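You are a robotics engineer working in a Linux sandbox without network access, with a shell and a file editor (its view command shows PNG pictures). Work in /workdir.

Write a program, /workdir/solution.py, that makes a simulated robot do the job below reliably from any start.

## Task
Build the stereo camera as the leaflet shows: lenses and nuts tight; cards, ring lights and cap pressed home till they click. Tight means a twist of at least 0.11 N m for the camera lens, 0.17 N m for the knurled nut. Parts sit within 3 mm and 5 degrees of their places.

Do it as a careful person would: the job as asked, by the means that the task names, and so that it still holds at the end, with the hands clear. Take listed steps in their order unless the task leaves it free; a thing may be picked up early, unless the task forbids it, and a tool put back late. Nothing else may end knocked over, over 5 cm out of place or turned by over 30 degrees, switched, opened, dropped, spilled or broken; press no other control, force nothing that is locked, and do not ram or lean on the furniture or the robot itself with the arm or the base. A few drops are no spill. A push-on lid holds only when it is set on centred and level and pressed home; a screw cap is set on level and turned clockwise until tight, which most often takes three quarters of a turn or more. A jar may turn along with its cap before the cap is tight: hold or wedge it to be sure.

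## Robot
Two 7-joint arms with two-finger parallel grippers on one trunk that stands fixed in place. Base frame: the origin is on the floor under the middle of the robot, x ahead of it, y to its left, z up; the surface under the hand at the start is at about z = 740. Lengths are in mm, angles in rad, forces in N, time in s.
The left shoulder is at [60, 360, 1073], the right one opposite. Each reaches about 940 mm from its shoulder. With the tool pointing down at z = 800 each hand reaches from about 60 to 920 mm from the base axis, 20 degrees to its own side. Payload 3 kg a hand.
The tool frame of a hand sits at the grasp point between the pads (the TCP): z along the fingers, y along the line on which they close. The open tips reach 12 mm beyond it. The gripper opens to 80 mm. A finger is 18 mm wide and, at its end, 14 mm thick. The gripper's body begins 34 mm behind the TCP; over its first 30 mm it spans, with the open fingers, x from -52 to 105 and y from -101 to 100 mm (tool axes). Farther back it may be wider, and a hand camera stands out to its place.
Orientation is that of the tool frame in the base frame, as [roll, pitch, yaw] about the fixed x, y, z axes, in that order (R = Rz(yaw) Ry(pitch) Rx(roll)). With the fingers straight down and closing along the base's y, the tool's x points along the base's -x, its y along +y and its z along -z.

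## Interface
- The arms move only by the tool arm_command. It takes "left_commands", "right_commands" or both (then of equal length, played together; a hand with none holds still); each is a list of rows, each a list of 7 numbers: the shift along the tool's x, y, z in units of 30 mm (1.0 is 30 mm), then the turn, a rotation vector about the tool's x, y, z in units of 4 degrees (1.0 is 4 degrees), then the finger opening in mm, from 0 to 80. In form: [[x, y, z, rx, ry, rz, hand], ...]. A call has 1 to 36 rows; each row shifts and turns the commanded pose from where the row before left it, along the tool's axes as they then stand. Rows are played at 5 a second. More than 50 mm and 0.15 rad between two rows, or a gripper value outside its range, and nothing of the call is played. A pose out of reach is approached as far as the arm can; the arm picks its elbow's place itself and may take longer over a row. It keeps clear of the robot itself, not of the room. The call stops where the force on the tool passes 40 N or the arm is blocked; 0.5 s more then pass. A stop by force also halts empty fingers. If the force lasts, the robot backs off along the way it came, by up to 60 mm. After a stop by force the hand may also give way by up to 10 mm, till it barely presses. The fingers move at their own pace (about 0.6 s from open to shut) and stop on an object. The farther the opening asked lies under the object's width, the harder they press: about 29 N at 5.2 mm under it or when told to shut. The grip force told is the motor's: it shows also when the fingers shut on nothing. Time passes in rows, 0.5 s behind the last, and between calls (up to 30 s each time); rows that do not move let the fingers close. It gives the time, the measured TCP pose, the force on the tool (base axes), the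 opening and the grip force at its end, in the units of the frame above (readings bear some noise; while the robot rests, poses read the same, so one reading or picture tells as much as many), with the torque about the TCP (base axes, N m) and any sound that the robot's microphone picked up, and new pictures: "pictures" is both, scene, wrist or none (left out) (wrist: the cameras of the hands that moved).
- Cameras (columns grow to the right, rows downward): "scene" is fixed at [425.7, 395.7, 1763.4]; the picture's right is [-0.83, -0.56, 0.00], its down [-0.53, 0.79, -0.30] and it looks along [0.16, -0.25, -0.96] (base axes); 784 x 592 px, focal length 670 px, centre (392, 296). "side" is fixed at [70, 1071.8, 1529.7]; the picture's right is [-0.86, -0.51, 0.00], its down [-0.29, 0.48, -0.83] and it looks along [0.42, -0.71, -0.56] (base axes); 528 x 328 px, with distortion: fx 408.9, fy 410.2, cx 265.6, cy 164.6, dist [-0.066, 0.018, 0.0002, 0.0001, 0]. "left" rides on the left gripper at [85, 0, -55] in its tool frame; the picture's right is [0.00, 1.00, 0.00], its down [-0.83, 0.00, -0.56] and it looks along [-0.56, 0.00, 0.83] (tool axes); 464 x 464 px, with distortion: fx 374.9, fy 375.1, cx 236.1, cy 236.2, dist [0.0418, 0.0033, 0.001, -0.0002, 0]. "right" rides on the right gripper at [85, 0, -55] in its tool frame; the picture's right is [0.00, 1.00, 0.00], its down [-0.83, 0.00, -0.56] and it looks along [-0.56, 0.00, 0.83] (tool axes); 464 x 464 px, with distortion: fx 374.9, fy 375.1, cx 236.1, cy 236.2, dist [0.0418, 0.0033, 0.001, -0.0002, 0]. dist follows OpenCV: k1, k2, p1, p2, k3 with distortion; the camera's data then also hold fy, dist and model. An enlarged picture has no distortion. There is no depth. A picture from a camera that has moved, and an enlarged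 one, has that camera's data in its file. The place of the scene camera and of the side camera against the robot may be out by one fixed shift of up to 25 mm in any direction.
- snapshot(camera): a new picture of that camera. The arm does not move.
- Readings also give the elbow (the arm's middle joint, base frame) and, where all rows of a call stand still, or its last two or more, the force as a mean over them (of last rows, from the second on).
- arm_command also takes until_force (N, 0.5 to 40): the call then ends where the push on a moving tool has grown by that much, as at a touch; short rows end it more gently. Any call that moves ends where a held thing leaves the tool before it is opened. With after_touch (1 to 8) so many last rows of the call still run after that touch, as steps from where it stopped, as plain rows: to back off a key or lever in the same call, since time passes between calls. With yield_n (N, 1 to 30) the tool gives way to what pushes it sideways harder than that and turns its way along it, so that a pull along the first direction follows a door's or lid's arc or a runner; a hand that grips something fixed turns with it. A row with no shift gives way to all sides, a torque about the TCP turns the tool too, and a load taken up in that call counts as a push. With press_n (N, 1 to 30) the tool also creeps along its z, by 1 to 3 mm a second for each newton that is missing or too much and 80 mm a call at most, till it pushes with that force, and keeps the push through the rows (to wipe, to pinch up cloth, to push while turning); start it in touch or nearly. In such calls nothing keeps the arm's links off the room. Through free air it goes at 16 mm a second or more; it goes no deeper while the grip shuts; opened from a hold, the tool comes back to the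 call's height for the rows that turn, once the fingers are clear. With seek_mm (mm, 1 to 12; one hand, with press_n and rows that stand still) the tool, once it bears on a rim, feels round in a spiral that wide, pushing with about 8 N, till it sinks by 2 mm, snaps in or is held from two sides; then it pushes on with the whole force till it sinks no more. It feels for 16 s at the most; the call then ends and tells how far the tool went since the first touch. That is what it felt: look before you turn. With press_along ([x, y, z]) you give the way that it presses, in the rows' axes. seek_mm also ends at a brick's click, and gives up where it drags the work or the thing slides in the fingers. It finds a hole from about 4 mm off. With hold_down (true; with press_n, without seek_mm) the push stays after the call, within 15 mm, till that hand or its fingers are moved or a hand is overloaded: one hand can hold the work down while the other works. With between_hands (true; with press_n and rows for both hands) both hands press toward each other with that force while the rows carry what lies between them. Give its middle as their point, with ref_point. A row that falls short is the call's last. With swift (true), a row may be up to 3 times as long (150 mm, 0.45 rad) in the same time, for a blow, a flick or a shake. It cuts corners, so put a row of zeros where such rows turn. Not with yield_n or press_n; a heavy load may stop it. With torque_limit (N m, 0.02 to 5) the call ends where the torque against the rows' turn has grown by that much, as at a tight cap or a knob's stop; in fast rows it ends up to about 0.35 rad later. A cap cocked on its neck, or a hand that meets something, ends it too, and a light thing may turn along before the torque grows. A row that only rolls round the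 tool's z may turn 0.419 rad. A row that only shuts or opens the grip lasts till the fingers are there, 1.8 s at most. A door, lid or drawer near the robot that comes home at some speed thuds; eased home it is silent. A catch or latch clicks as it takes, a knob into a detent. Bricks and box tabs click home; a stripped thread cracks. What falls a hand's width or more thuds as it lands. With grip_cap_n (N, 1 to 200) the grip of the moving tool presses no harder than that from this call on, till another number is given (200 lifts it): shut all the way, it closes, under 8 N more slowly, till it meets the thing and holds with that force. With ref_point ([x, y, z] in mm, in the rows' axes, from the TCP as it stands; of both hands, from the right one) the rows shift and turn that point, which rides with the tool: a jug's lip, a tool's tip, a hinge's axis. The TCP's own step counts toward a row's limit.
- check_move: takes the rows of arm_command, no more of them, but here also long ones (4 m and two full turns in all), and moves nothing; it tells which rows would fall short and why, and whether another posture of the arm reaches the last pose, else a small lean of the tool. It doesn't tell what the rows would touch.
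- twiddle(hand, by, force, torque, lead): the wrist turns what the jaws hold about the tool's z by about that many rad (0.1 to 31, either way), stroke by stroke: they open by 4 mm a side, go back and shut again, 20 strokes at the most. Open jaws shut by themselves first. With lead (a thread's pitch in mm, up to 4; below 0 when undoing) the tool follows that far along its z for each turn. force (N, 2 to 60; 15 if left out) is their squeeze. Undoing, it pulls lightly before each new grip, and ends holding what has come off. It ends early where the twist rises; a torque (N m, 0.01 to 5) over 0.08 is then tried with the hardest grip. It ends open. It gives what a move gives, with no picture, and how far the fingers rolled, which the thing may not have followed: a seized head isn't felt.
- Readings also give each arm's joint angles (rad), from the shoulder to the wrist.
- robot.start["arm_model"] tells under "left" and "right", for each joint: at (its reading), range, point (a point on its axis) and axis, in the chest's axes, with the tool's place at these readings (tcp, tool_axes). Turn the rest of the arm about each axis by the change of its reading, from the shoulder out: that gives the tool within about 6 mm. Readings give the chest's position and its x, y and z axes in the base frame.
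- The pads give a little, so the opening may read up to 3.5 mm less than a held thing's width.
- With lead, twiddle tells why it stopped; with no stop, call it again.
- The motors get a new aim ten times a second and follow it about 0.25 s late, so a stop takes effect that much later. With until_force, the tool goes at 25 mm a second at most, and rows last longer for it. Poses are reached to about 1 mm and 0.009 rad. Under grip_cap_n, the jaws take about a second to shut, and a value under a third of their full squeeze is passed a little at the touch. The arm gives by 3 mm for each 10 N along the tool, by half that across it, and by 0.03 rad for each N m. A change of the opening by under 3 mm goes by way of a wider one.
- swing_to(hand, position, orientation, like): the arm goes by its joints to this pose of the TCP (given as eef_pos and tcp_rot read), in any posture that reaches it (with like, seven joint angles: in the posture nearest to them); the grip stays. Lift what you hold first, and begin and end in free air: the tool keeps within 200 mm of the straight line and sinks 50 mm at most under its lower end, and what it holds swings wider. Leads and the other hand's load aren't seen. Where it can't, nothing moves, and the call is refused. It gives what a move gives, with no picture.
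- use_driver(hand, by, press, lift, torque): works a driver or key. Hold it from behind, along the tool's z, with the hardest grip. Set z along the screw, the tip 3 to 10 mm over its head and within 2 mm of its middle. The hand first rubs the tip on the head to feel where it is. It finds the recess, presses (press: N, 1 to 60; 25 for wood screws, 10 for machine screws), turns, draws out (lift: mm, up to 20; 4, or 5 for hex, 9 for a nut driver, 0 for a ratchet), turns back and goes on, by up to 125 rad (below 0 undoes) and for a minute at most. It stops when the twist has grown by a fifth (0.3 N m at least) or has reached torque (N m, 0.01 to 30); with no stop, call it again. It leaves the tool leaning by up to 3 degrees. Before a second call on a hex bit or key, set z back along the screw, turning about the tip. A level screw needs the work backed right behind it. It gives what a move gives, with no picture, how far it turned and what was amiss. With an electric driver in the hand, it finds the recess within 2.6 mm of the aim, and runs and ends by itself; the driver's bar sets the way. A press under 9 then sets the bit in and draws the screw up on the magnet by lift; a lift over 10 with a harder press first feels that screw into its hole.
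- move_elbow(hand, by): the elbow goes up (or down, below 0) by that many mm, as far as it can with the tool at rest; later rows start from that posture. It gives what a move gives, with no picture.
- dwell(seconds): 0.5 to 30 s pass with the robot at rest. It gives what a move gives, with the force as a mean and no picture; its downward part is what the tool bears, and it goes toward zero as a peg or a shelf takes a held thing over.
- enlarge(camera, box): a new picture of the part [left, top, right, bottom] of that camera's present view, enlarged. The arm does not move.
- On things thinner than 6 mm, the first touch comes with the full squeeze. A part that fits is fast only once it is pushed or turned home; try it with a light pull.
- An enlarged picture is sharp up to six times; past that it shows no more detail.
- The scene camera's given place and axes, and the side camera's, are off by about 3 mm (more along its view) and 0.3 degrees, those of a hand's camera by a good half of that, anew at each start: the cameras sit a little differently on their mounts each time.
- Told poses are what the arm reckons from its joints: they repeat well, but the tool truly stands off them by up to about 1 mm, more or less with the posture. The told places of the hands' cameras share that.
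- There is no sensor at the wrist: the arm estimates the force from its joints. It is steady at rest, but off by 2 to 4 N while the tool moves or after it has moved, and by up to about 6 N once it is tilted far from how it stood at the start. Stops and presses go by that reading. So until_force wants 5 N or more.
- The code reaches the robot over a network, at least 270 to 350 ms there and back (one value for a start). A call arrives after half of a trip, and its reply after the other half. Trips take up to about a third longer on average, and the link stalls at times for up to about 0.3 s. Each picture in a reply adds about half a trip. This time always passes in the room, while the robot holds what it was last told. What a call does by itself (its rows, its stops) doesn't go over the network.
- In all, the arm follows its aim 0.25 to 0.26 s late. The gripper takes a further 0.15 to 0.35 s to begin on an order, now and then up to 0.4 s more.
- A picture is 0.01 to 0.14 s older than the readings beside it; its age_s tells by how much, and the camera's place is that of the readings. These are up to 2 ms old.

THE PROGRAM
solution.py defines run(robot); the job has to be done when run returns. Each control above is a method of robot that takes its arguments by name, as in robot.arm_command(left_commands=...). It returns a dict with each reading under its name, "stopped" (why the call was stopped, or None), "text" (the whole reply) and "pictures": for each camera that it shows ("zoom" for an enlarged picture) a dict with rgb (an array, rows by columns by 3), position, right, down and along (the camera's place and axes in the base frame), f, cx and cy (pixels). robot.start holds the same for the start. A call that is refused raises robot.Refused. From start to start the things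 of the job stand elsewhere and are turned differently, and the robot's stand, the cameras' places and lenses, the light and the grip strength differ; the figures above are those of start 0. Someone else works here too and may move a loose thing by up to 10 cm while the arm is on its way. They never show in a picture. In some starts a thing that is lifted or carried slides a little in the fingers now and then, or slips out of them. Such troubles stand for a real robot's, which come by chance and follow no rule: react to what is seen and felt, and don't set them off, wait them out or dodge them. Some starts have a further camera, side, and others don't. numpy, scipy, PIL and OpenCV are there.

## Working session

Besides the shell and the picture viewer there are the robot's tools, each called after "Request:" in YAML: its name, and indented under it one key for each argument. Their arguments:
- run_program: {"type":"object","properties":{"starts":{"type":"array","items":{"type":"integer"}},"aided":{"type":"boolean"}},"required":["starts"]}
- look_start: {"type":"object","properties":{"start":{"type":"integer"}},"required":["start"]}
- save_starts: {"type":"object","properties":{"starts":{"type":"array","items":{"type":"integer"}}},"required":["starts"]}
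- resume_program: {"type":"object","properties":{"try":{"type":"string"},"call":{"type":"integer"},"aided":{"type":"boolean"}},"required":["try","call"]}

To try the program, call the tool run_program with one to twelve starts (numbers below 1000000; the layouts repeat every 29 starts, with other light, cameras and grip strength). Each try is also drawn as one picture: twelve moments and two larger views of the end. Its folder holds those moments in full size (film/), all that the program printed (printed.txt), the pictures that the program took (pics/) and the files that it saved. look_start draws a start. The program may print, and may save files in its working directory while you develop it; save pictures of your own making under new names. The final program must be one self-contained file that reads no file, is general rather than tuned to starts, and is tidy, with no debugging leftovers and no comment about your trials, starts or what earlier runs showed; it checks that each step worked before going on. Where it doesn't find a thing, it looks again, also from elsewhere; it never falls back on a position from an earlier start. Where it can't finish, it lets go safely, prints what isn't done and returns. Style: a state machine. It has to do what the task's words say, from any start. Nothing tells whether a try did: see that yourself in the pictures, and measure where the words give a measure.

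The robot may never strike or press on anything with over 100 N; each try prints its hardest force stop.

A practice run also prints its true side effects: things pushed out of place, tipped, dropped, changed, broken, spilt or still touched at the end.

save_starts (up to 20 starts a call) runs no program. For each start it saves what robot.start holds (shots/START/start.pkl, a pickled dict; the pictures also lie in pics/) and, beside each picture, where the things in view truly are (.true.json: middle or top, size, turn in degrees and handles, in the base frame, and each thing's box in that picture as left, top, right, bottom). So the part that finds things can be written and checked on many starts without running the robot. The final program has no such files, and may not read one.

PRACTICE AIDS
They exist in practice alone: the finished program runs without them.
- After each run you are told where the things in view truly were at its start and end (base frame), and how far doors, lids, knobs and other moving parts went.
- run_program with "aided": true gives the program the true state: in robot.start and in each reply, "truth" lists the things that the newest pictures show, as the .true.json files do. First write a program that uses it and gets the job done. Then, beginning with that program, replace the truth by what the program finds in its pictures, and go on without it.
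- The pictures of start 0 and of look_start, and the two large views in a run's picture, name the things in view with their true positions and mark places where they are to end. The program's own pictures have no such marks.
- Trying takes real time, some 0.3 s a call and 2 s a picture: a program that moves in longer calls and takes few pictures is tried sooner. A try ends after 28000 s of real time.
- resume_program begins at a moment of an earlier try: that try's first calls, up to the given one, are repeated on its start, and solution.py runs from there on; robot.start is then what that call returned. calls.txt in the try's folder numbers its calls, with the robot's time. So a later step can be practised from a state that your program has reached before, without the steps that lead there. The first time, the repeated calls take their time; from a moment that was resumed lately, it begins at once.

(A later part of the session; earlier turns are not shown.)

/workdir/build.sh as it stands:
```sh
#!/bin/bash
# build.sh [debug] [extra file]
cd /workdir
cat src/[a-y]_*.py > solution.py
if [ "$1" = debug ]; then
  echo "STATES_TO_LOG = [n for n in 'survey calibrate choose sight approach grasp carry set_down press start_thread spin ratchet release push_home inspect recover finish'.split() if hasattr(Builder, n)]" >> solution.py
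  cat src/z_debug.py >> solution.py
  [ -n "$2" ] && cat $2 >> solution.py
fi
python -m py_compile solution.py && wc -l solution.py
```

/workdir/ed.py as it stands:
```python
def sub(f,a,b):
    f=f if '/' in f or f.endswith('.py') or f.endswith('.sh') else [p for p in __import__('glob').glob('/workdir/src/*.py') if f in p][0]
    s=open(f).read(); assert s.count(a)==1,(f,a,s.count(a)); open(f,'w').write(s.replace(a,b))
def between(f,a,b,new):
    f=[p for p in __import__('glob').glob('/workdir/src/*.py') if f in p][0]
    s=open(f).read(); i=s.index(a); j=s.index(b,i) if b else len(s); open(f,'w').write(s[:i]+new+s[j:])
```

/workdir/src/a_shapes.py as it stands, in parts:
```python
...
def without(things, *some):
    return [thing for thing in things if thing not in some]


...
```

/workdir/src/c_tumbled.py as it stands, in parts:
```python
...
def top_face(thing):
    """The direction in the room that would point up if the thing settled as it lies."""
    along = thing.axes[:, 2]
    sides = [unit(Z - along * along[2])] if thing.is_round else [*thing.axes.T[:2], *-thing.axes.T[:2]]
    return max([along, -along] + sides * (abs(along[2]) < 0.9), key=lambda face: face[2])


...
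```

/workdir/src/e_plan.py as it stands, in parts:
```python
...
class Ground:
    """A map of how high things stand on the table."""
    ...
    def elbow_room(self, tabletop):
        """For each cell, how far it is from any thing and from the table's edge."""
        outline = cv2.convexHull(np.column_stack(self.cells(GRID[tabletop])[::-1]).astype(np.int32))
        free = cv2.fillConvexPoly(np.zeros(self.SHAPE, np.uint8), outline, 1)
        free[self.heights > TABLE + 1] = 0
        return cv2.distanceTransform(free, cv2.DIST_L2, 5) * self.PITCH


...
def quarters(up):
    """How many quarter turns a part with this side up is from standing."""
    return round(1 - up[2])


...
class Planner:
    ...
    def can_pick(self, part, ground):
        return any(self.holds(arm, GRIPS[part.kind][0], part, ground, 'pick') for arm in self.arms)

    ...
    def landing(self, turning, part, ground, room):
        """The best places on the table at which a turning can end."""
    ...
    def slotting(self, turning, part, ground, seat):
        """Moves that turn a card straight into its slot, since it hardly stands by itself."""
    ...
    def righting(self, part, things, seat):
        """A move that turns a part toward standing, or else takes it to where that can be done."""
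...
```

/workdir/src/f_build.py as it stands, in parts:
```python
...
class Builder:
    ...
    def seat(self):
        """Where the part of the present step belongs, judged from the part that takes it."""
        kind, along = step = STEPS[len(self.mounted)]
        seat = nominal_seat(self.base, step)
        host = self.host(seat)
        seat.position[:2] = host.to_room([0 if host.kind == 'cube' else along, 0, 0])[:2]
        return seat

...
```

```bash
cd /workdir && export OMP_NUM_THREADS=1 && python - <<'E'
from ed import *
sub('c_tumbled',"""    return max([along, -along] + sides * (abs(along[2]) < 0.9), key=lambda face: face[2])""","""    return max([along, -along] + (sides if abs(along[2]) < 0.9 else []), key=lambda face: face[2])""")
E
cat dev.py | head -40; sed -i "s/'survey calibrate choose sight/'survey calibrate choose examine sight/" build.sh; ./build.sh; time timeout 550 python t10.py 8 0 2 3 4
```

```text
import pickle,sys,glob,time
import numpy as np,cv2
from mont import mont
for f in sorted(glob.glob('/workdir/src/[a-y]_*.py')): exec(compile(open(f).read(),f,'exec'))
NAME={'camera base':'base','camera cube':'cube','pattern projector':'projector','camera hood':'hood','lens filter':'filter','image card':'green card','power card':'blue card','camera lens':'lens','knurled nut':'nut','ring light':'ring light','projector cap':'cap'}
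def from_truth(t): return standing(NAME[t['name']],t['centre'][0],t['centre'][1],t['yaw'],t['foot_top_z'][0])
def R5(q): return Rotation.from_euler('ZXY',[q[3],0,180+q[4]],degrees=True).as_matrix()
def dataset(s):
    d=pickle.load(open('/workdir/runs/009_start%s/data.pkl'%s,'rb'))
    things=[from_truth(t) for t in d['truth'].values()]
    return things,[(tag,h,View(p,Thing('hand',np.array(q[:3]),R5(q),fingers(80,1)+HAND_BODY[:1]))) for tag,h,q,p in d['pics']]
def overlay(view,groups,scene,k=1,text=''):
    im=cv2.resize(view.rgb[:,:,::-1],None,fx=k,fy=k,interpolation=cv2.INTER_CUBIC)
    for g in groups:
        e=Edges(view,g if isinstance(g,list) else [g],scene,3.0)
        if not len(e.points): continue
        o,w=e.nearest(1.5*e.tolerance); px=view.project(e.points)[0]
        for p,a,b in zip(px,o,w):
            cv2.circle(im,tuple(np.rint(((p+.5)*k-.5)*16).astype(int)),16,(0,255,0) if b>.5 and abs(a)<1.3*e.tolerance else (255,0,255),-1,cv2.LINE_AA,4)
    cv2.putText(im,text,(4,18),0,.55,(0,255,255),2); return im
2084 solution.py
2 cap [1 0 0] [ 655. -207.] 3s r:cap w29 t0>0 r0 d0 q1 | r:cap w29 t0>0 r0 d0 q1 | r:cap w29 t0>0 r0 d0 q1 | r:cap w29 t0>0 r0 d0 q1 | r:cap w29 t0>0 r0 d0 q1 | r:cap w29 t0>0 r0 d0 q1
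2 projector [1 0 0] [841. 340.] 0s l:proj w33 t51>-39 r0 d0 q0 | l:proj w33 t-18>-18 r0 d278 q0 STEP
2 lens [0 1 0] [ 548. -166.] 3s r:lens w29 t0>0 r0 d0 q1 | r:lens w29 t0>0 r0 d0 q1 | r:lens w29 t0>0 r0 d0 q1 | r:lens w29 t0>0 r0 d0 q1 | r:lens w29 t0>0 r0 d0 q1 | r:lens w29 t0>0 r0 d0 q1
0 lens [ 0  0 -1] [601. -21.] 6s r:lens w29 t0>0 r0 d0 q2 | r:lens w29 t0>0 r0 d0 q2 | r:lens w29 t0>0 r0 d0 q2 | r:lens w29 t0>0 r0 d0 q2 | r:lens w29 t0>0 r0 d0 q2 | r:lens w29 t0>0 r0 d0 q2
0 blue card [0 1 0] [670. 407.] 1s l:blue w9 t0>0 r0 d0 q1 | l:blue w9 t51>-39 r0 d198 q0 STEP
2 filter [0 1 0] [566. -92.] 3s r:filt w33 t0>0 r0 d0 q1 | r:filt w33 t0>0 r0 d0 q1 | r:filt w33 t0>0 r0 d0 q1 | r:filt w33 t0>0 r0 d0 q1 | r:filt w33 t0>0 r0 d0 q1 | r:filt w33 t0>0 r0 d0 q1
2 cube [0 1 0] [506. 363.] 2s l:cube w29 t0>0 r0 d76 q1 | l:cube w29 t0>0 r0 d0 q1 | l:cube w29 t0>0 r0 d0 q1 | l:cube w29 t0>0 r0 d0 q1 | l:cube w29 t0>0 r0 d0 q1 | l:cube w29 t0>0 r0 d0 q1
0 cap [ 0  0 -1] [633.  67.] 5s l:cap w29 t12>11 r0 d60 q2 | l:cap w29 t0>0 r0 d0 q2 | l:cap w29 t0>0 r0 d0 q2 | l:cap w29 t0>0 r0 d0 q2 | l:cap w29 t0>0 r0 d0 q2 | l:cap w29 t0>0 r0 d0 q2
2 ring light [0 1 0] [ 807. -228.] 2s r:ring w53 t0>0 r0 d0 q1 | r:ring w53 t0>0 r0 d0 q1 | r:ring w53 t0>0 r0 d0 q1 | r:ring w53 t0>0 r0 d0 q1 | r:ring w53 t0>0 r0 d0 q1 | r:ring w53 t0>0 r0 d0 q1
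2 cube [0 1 0] [645. 305.] 0s l:cube w29 t56>-34 r0 d0 q0 | l:cube w29 t0>0 r0 d298 q0 STEP
2 blue card [ 0  0 -1] [892. 375.] 2s l:blue w37 t-38>47 r0 d193 q1 | l:blue w37 t0>0 r0 d0 q1 | l:blue w37 t0>0 r0 d0 q1 | l:blue w37 t0>0 r0 d0 q1 | l:blue w37 t0>0 r0 d0 q1 | l:blue w37 t0>0 r0 d0 q1
3 projector [1 0 0] [515. 226.] 0s l:proj w33 t46>-35 r0 d0 q0 | l:proj w33 t0>0 r0 d64 q0 STEP
0 nut [ 0  0 -1] [727. 246.] 5s l:nut w24 t0>0 r0 d0 q2 | l:nut w24 t0>0 r0 d0 q2 | l:nut w24 t0>0 r0 d0 q2 | l:nut w24 t0>0 r0 d0 q2 | l:nut w24 t0>0 r0 d0 q2 | l:nut w24 t0>0 r0 d0 q2
0 cube [ 0  0 -1] [663. 259.] 3s l:cube w29 t0>0 r0 d0 q2 | l:cube w29 t0>0 r0 d0 q2 | l:cube w29 t0>0 r0 d0 q2 | l:cube w29 t0>0 r0 d0 q2 | l:cube w29 t0>0 r0 d0 q2 | l:cube w29 t0>0 r0 d0 q2
3 ring light [ 0  0 -1] [476. 175.] 5s l:ring w53 t0>0 r0 d232 q2 | r:ring w53 t0>0 r0 d0 q2 | r:ring w53 t0>0 r0 d0 q2 | r:ring w53 t0>0 r0 d0 q2 | r:ring w53 t0>0 r0 d0 q2 | r:ring w53 t0>0 r0 d0 q2
0 projector [0 1 0] [733. 311.] 1s l:proj w23 t0>0 r0 d0 q1 | l:proj w23 t0>0 r0 d0 q1 | l:proj w23 t0>0 r0 d0 q1 | l:proj w23 t0>0 r0 d0 q1 | l:proj w23 t0>0 r0 d0 q1 | l:proj w23 t0>0 r0 d0 q1
0 green card [ 0  0 -1] [747. 284.] 2s l:gree w9 t0>0 r0 d35 q2 | l:gree w9 t0>0 r0 d0 q2 | l:gree w9 t0>0 r0 d0 q2 | l:gree w9 t0>0 r0 d0 q2 | l:gree w9 t0>0 r0 d0 q2 | l:gree w9 t0>0 r0 d0 q2
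3 filter [0 1 0] [646.  31.] 3s l:filt w33 t-12>-11 r0 d72 q1 | l:filt w33 t0>0 r0 d0 q1 | l:filt w33 t0>0 r0 d0 q1 | l:filt w33 t0>0 r0 d0 q1 | l:filt w33 t0>0 r0 d0 q1 | l:filt w33 t0>0 r0 d0 q1
3 filter [0 1 0] [684. 101.] 3s r:filt w33 t0>0 r0 d108 q1 | r:filt w33 t0>0 r0 d0 q1 | r:filt w33 t0>0 r0 d0 q1 | r:filt w33 t0>0 r0 d0 q1 | r:filt w33 t0>0 r0 d0 q1 | r:filt w33 t0>0 r0 d0 q1
3 blue card [1 0 0] [706. 405.] 0s l:blue w37 t51>-39 r0 d277 q0 STEP
0 lens [ 0  0 -1] [ 649. -213.] 5s r:lens w29 t0>0 r0 d0 q2 | r:lens w29 t0>0 r0 d0 q2 | r:lens w29 t0>0 r0 d0 q2 | r:lens w29 t0>0 r0 d0 q2 | r:lens w29 t0>0 r0 d0 q2 | r:lens w29 t0>0 r0 d0 q2
4 lens [1 0 0] [594.  67.] 1s l:lens w29 t56>-34 r0 d0 q0 | l:lens w29 t0>0 r0 d111 q0 STEP
3 green card [1 0 0] [707. 261.] 2s l:gree w37 t0>0 r0 d0 q1 | l:gree w37 t0>0 r0 d0 q1 | l:gree w37 t0>0 r0 d0 q1 | l:gree w37 t0>0 r0 d0 q1 | l:gree w37 t0>0 r0 d0 q1 | l:gree w37 t0>0 r0 d0 q1
4 ring light [0 1 0] [ 756. -176.] 2s r:ring w53 t0>0 r0 d120 q1 | r:ring w53 t0>0 r0 d0 q1 | r:ring w53 t0>0 r0 d0 q1 | r:ring w53 t0>0 r0 d0 q1 | r:ring w53 t0>0 r0 d0 q1 | r:ring w53 t0>0 r0 d0 q1
4 blue card [0 1 0] [704. 244.] 2s l:blue w9 t0>0 r0 d41 q1 | l:blue w9 t0>0 r0 d0 q1 | l:blue w9 t0>0 r0 d0 q1 | l:blue w9 t0>0 r0 d0 q1 | l:blue w9 t0>0 r0 d0 q1 | l:blue w9 t0>0 r0 d0 q1
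3 nut [ 0  0 -1] [665. 268.] 5s l:nut w24 t-22>-22 r0 d59 q2 | l:nut w24 t0>0 r0 d0 q2 | l:nut w24 t0>0 r0 d0 q2 | l:nut w24 t0>0 r0 d0 q2 | l:nut w24 t0>0 r0 d0 q2 | l:nut w24 t0>0 r0 d0 q2
4 nut [0 1 0] [875. 436.] 2s l:nut w24 t0>0 r15 d138 q1 | l:nut w24 t0>0 r0 d0 q1 | l:nut w24 t0>0 r0 d0 q1 | l:nut w24 t0>0 r0 d0 q1 | l:nut w24 t0>0 r0 d0 q1 | l:nut w24 t0>0 r0 d0 q1
4 ring light [0 1 0] [ 587. -108.] 2s r:ring w53 t0>0 r0 d0 q1 | r:ring w53 t0>0 r0 d0 q1 | r:ring w53 t0>0 r0 d0 q1 | r:ring w53 t0>0 r0 d0 q1 | r:ring w53 t0>0 r0 d0 q1 | r:ring w53 t0>0 r0 d0 q1
3 lens [0 1 0] [661.  50.] 2s l:lens w29 t0>0 r0 d0 q1 | l:lens w29 t0>0 r0 d0 q1 | l:lens w29 t0>0 r0 d0 q1 | l:lens w29 t0>0 r0 d0 q1 | l:lens w29 t0>0 r0 d0 q1 | l:lens w29 t0>0 r0 d0 q1
4 nut [ 0  0 -1] [569. 256.] 5s l:nut w24 t0>0 r0 d36 q2 | l:nut w24 t0>0 r0 d0 q2 | l:nut w24 t0>0 r0 d0 q2 | l:nut w24 t0>0 r0 d0 q2 | l:nut w24 t0>0 r0 d0 q2 | l:nut w24 t0>0 r0 d0 q2
4 filter [0 1 0] [ 652. -193.] 2s r:filt w33 t0>0 r0 d0 q1 | r:filt w33 t0>0 r0 d0 q1 | r:filt w33 t0>0 r0 d0 q1 | r:filt w33 t0>0 r0 d0 q1 | r:filt w33 t0>0 r0 d0 q1 | r:filt w33 t0>0 r0 d0 q1
4 filter [0 1 0] [ 735. -293.] 2s r:filt w33 t0>0 r0 d0 q1 | r:filt w33 t0>0 r0 d0 q1 | r:filt w33 t0>0 r0 d0 q1 | r:filt w33 t0>0 r0 d0 q1 | r:filt w33 t0>0 r0 d0 q1 | r:filt w33 t0>0 r0 d0 q1
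real	0m45.748s
user	1m18.015s
sys	0m1.864s
```

```bash
cd /workdir && export OMP_NUM_THREADS=1 && python - <<'E'
from ed import *
between('e_plan',"    def righting(self, part, things, seat):",None,'''    def righting(self, part, things, seat):
        """A move that turns a part toward standing, or else takes it to where that can be done."""
        def goes_on(thing):
            left = quarters(thing.axes[2])
            return self.can_pick(thing, ground) if not left else any(
                quarters(turning.up) < left and self.landing(turning, thing, ground, room)
                for turning in self.turnings(thing, ground))

        ground = Ground(without(things, part))
        room, turnings = ground.elbow_room(self.tabletop), self.turnings(part, ground)
        for left in range(3):
            moves = []
            for turning in [t for t in turnings if quarters(t.up) == left][:8]:
                moves += self.landing(turning, part, ground, room)
                if 'card' in part.kind and part.kind == seat.kind and not left:
                    moves += self.slotting(turning, part, ground, seat)
            for move in sorted(moves, key=lambda move: move.cost):
                if move.is_step or goes_on(move.target):
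                    return move
        return None
''')
E
time timeout 550 python t10.py 8 0 2 3 4
```

```text
2 cap [1 0 0] [ 655. -207.] 0s r:cap w29 t51>-30 r0 d0 q0 | r:cap w29 t-10>-10 r0 d303 q0 STEP
2 projector [1 0 0] [841. 340.] 0s l:proj w33 t51>-39 r0 d0 q0 | l:proj w33 t-18>-18 r0 d278 q0 STEP
2 lens [0 1 0] [ 548. -166.] 0s r:lens w29 t46>-35 r0 d0 q0 | r:lens w29 t0>0 r0 d229 q0 STEP
0 lens [ 0  0 -1] [601. -21.] 1s r:lens w29 t56>-29 r0 d86 q1 | l:lens w29 t46>-35 r0 d0 q0 | l:lens w29 t0>0 r0 d358 q0 STEP
0 blue card [0 1 0] [670. 407.] 0s l:blue w9 t0>0 r0 d0 q1 | l:blue w9 t51>-39 r0 d198 q0 STEP
2 filter [0 1 0] [566. -92.] 0s l:filt w33 t51>-30 r0 d0 q0 | l:filt w33 t0>0 r0 d294 q0 STEP
2 cube [0 1 0] [506. 363.] 0s l:cube w29 t46>-39 r0 d56 q0 | l:cube w29 t0>0 r0 d389 q0 STEP
2 ring light [0 1 0] [ 807. -228.] 0s r:ring w53 t56>-29 r14 d0 q0 | r:ring w53 t0>0 r0 d267 q0 STEP
0 cap [ 0  0 -1] [633.  67.] 1s l:cap w29 t51>-30 r0 d104 q1 | l:cap w29 t-30>51 r15 d0 q0 | l:cap w29 t0>0 r0 d186 q0 STEP
2 cube [0 1 0] [645. 305.] 0s l:cube w29 t56>-34 r0 d0 q0 | l:cube w29 t0>0 r0 d298 q0 STEP
2 blue card [ 0  0 -1] [892. 375.] 0s l:blue w37 t-38>47 r0 d193 q1 | l:blue w37 t-30>60 r0 d0 q0 | l:blue w9 t0>0 r0 d329 q0 STEP
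0 nut [ 0  0 -1] [727. 246.] 1s l:nut w24 t51>-30 r0 d0 q1 | l:nut w24 t51>-30 r0 d0 q0 | l:nut w24 t-26>-26 r0 d191 q0 STEP
3 projector [1 0 0] [515. 226.] 0s l:proj w33 t46>-35 r0 d0 q0 | l:proj w33 t0>0 r0 d64 q0 STEP
0 cube [ 0  0 -1] [663. 259.] 1s l:cube w29 t46>-35 r0 d34 q1 | r:cube w29 t-22>63 r0 d128 q0 | l:cube w29 t10>10 r0 d486 q0 STEP
3 ring light [ 0  0 -1] [476. 175.] 1s r:ring w53 t46>-35 r0 d232 q1 | r:ring w53 t51>-30 r0 d0 q0 | l:ring w53 t0>0 r0 d280 q0 STEP
0 projector [0 1 0] [733. 311.] 0s l:proj w23 t0>0 r0 d0 q1 | l:proj w23 t-34>56 r0 d45 q0 | l:proj w33 t-10>-10 r0 d216 q0 STEP
3 filter [0 1 0] [646.  31.] 1s l:filt w33 t-12>-11 r0 d72 q1 | l:filt w33 t-30>50 r0 d0 q0 | l:filt w33 t0>0 r0 d194 q0 STEP
0 green card [ 0  0 -1] [747. 284.] 2s l:gree w9 t0>0 r0 d35 q2 | l:gree w9 t0>0 r0 d0 q2 | l:gree w9 t0>0 r0 d0 q2 | l:gree w9 t0>0 r0 d0 q2 | l:gree w9 t0>0 r0 d0 q2 | l:gree w9 t0>0 r0 d0 q2
3 filter [0 1 0] [684. 101.] 1s r:filt w33 t0>0 r0 d108 q1 | r:filt w33 t51>-30 r-15 d0 q0 | l:filt w33 t0>0 r0 d159 q0 STEP
3 blue card [1 0 0] [706. 405.] 0s l:blue w37 t51>-39 r0 d277 q0 STEP
3 green card [1 0 0] [707. 261.] 0s l:gree w37 t-22>67 r0 d113 q0 STEP
0 lens [ 0  0 -1] [ 649. -213.] 1s r:lens w29 t-34>51 r0 d0 q1 | r:lens w29 t46>-35 r0 d0 q0 | r:lens w29 t0>0 r0 d352 q0 STEP
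4 lens [1 0 0] [594.  67.] 0s l:lens w29 t56>-34 r0 d0 q0 | l:lens w29 t0>0 r0 d111 q0 STEP
4 ring light [0 1 0] [ 756. -176.] 0s r:ring w53 t-22>58 r14 d152 q0 | r:ring w53 t0>0 r0 d212 q0 STEP
3 nut [ 0  0 -1] [665. 268.] 1s l:nut w24 t-30>50 r0 d88 q1 | l:nut w24 t51>-30 r0 d0 q0 | l:nut w24 t-26>-26 r0 d159 q0 STEP
4 blue card [0 1 0] [704. 244.] 0s l:blue w9 t0>0 r0 d41 q1 | l:blue w9 t-34>55 r0 d0 q0 | l:blue w9 t0>0 r0 d274 q0 STEP
3 lens [0 1 0] [661.  50.] 0s l:lens w29 t-22>58 r0 d0 q0 | r:lens w29 t0>0 r0 d114 q0 STEP
4 nut [0 1 0] [875. 436.] 1s l:nut w24 t0>0 r15 d138 q1 | l:nut w24 t51>-30 r0 d0 q0 | l:nut w24 t0>0 r0 d694 q0 | r:nut w24 t-26>-26 r0 d131 q0 STEP
4 ring light [0 1 0] [ 587. -108.] 0s r:ring w53 t-22>58 r0 d0 q0 | l:ring w53 t0>0 r0 d245 q0 STEP
4 nut [ 0  0 -1] [569. 256.] 1s l:nut w24 t51>-30 r0 d39 q1 | l:nut w24 t51>-30 r0 d0 q0 | l:nut w24 t-26>-26 r0 d125 q0 STEP
4 filter [0 1 0] [ 652. -193.] 0s r:filt w33 t-34>46 r0 d0 q0 | r:filt w33 t0>0 r0 d167 q0 STEP
4 filter [0 1 0] [ 735. -293.] 0s r:filt w33 t-34>47 r0 d0 q0 | r:filt w33 t-10>-10 r0 d335 q0 STEP
real	0m11.643s
user	0m19.025s
sys	0m0.442s
```

```bash
cd /workdir && export OMP_NUM_THREADS=1 && python - <<'E'
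from ed import *
between('e_plan',"    def righting(self, part, things, seat):",None,'''    def righting(self, part, things, seat):
        """A move that turns a part toward standing, or else takes it to where that can be done."""
        ground = Ground(without(things, part))
        return self.first_turn(part, ground, ground.elbow_room(self.tabletop), seat, 3)

    def first_turn(self, part, ground, room, seat, limit):
        """The first of some moves that stand a part up. It leaves fewer quarters than `limit`."""
        turnings = self.turnings(part, ground)
        for left in range(limit):
            moves = []
            for turning in [t for t in turnings if quarters(t.up) == left][:8]:
                moves += self.landing(turning, part, ground, room)
                if 'card' in part.kind and part.kind == seat.kind and not left:
                    moves += self.slotting(turning, part, ground, seat)
            for move in sorted(moves, key=lambda move: move.cost):
                if move.is_step or (self.first_turn(move.target, ground, room, seat, left) if left
                                    else self.can_pick(move.target, ground)):
                    return move
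        return None
''')
E
time timeout 550 python t10.py 15 0 2 3 4 1 6 8 11 > /tmp/t10.txt; wc -l /tmp/t10.txt; grep -v STEP /tmp/t10.txt; echo; grep -E "\|.*\|.*\|" /tmp/t10.txt | grep STEP;  grep -E " ([3-9]|[0-9][0-9])s " /tmp/t10.txt; grep hood /tmp/t10.txt
```

```text
120 /tmp/t10.txt
2 hood [0 1 0] [853.  96.] 0s FAIL
4 hood [0 1 0] [852.  77.] 0s FAIL
1 nut [1 0 0] [637. 295.] 0s FAIL
1 hood [0 1 0] [682.  66.] 0s FAIL
3 hood [0 1 0] [771. 198.] 0s FAIL
6 hood [0 1 0] [848. -49.] 0s FAIL
6 nut [ 0  0 -1] [644. 302.] 1s l:nut w24 t51>-30 r0 d0 q1 | l:nut w24 t-30>51 r15 d73 q0 | FAIL
8 cap [1 0 0] [ 670. -327.] 1s FAIL
11 hood [0 1 0] [859.  43.] 0s FAIL

2 nut [ 0  0 -1] [682. 305.] 2s l:nut w24 t-30>50 r0 d0 q1 | l:nut w24 t-30>55 r0 d0 q0 | l:nut w24 t0>0 r0 d340 q0 | r:nut w24 t-26>-26 r0 d133 q0 STEP
4 nut [ 0  0 -1] [786. 168.] 1s l:nut w24 t51>-29 r0 d143 q1 | l:nut w24 t-30>50 r0 d80 q0 | l:nut w24 t0>0 r0 d528 q0 | r:nut w24 t-26>-26 r0 d131 q0 STEP
3 nut [1 0 0] [675. 126.] 11s l:filt w33 t0>0 r0 d92 q0 | r:filt w33 t-10>-10 r0 d86 q0 | l:nut w24 t36>35 r0 d82 q1 | l:nut w24 t51>-30 r0 d0 q0 | r:nut w24 t-26>-26 r0 d196 q0 STEP
11 lens [ 0  0 -1] [ 677. -271.] 2s r:lens w29 t56>-29 r0 d0 q1 | r:lens w29 t56>-34 r0 d52 q0 | r:lens w29 t0>0 r0 d387 q0 | l:lens w29 t0>0 r0 d130 q0 STEP
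3 nut [1 0 0] [675. 126.] 11s l:filt w33 t0>0 r0 d92 q0 | r:filt w33 t-10>-10 r0 d86 q0 | l:nut w24 t36>35 r0 d82 q1 | l:nut w24 t51>-30 r0 d0 q0 | r:nut w24 t-26>-26 r0 d196 q0 STEP
8 filter [0 1 0] [ 628. -330.] 3s r:filt w33 t0>0 r0 d320 q0 STEP
11 ring light [ 0  0 -1] [626. -26.] 41s r:ring w53 t-10>-10 r0 d349 q0 STEP
11 nut [1 0 0] [661. 149.] 3s l:nut w24 t-26>-26 r0 d153 q0 STEP
0 hood [0 1 0] [783. 272.] 0s l:hood w19 t51>-39 r0 d0 q0 | l:hood w53 t0>0 r0 d191 q0 STEP
0 projector [0 1 0] [741. 300.] 2s l:hood w53 t0>0 r0 d383 q0 | l:proj w23 t51>-39 r0 d0 q0 | l:proj w33 t0>0 r0 d210 q0 STEP
2 hood [0 1 0] [853.  96.] 0s FAIL
4 cube [0 1 0] [766.  87.] 1s l:hood w20 t-18>-18 r0 d389 q0 | l:cube w29 t-22>63 r0 d50 q0 | l:cube w29 t10>10 r0 d161 q0 STEP
4 hood [0 1 0] [852.  77.] 0s FAIL
1 hood [0 1 0] [682.  66.] 0s FAIL
3 hood [0 1 0] [771. 198.] 0s FAIL
6 hood [0 1 0] [848. -49.] 0s FAIL
8 hood [0 1 0] [778. -29.] 0s r:hood w19 t56>-34 r0 d0 q0 | l:hood w53 t0>0 r0 d201 q0 STEP
11 hood [0 1 0] [859.  43.] 0s FAIL
real	1m25.564s
user	2m1.136s
sys	0m1.040s
```

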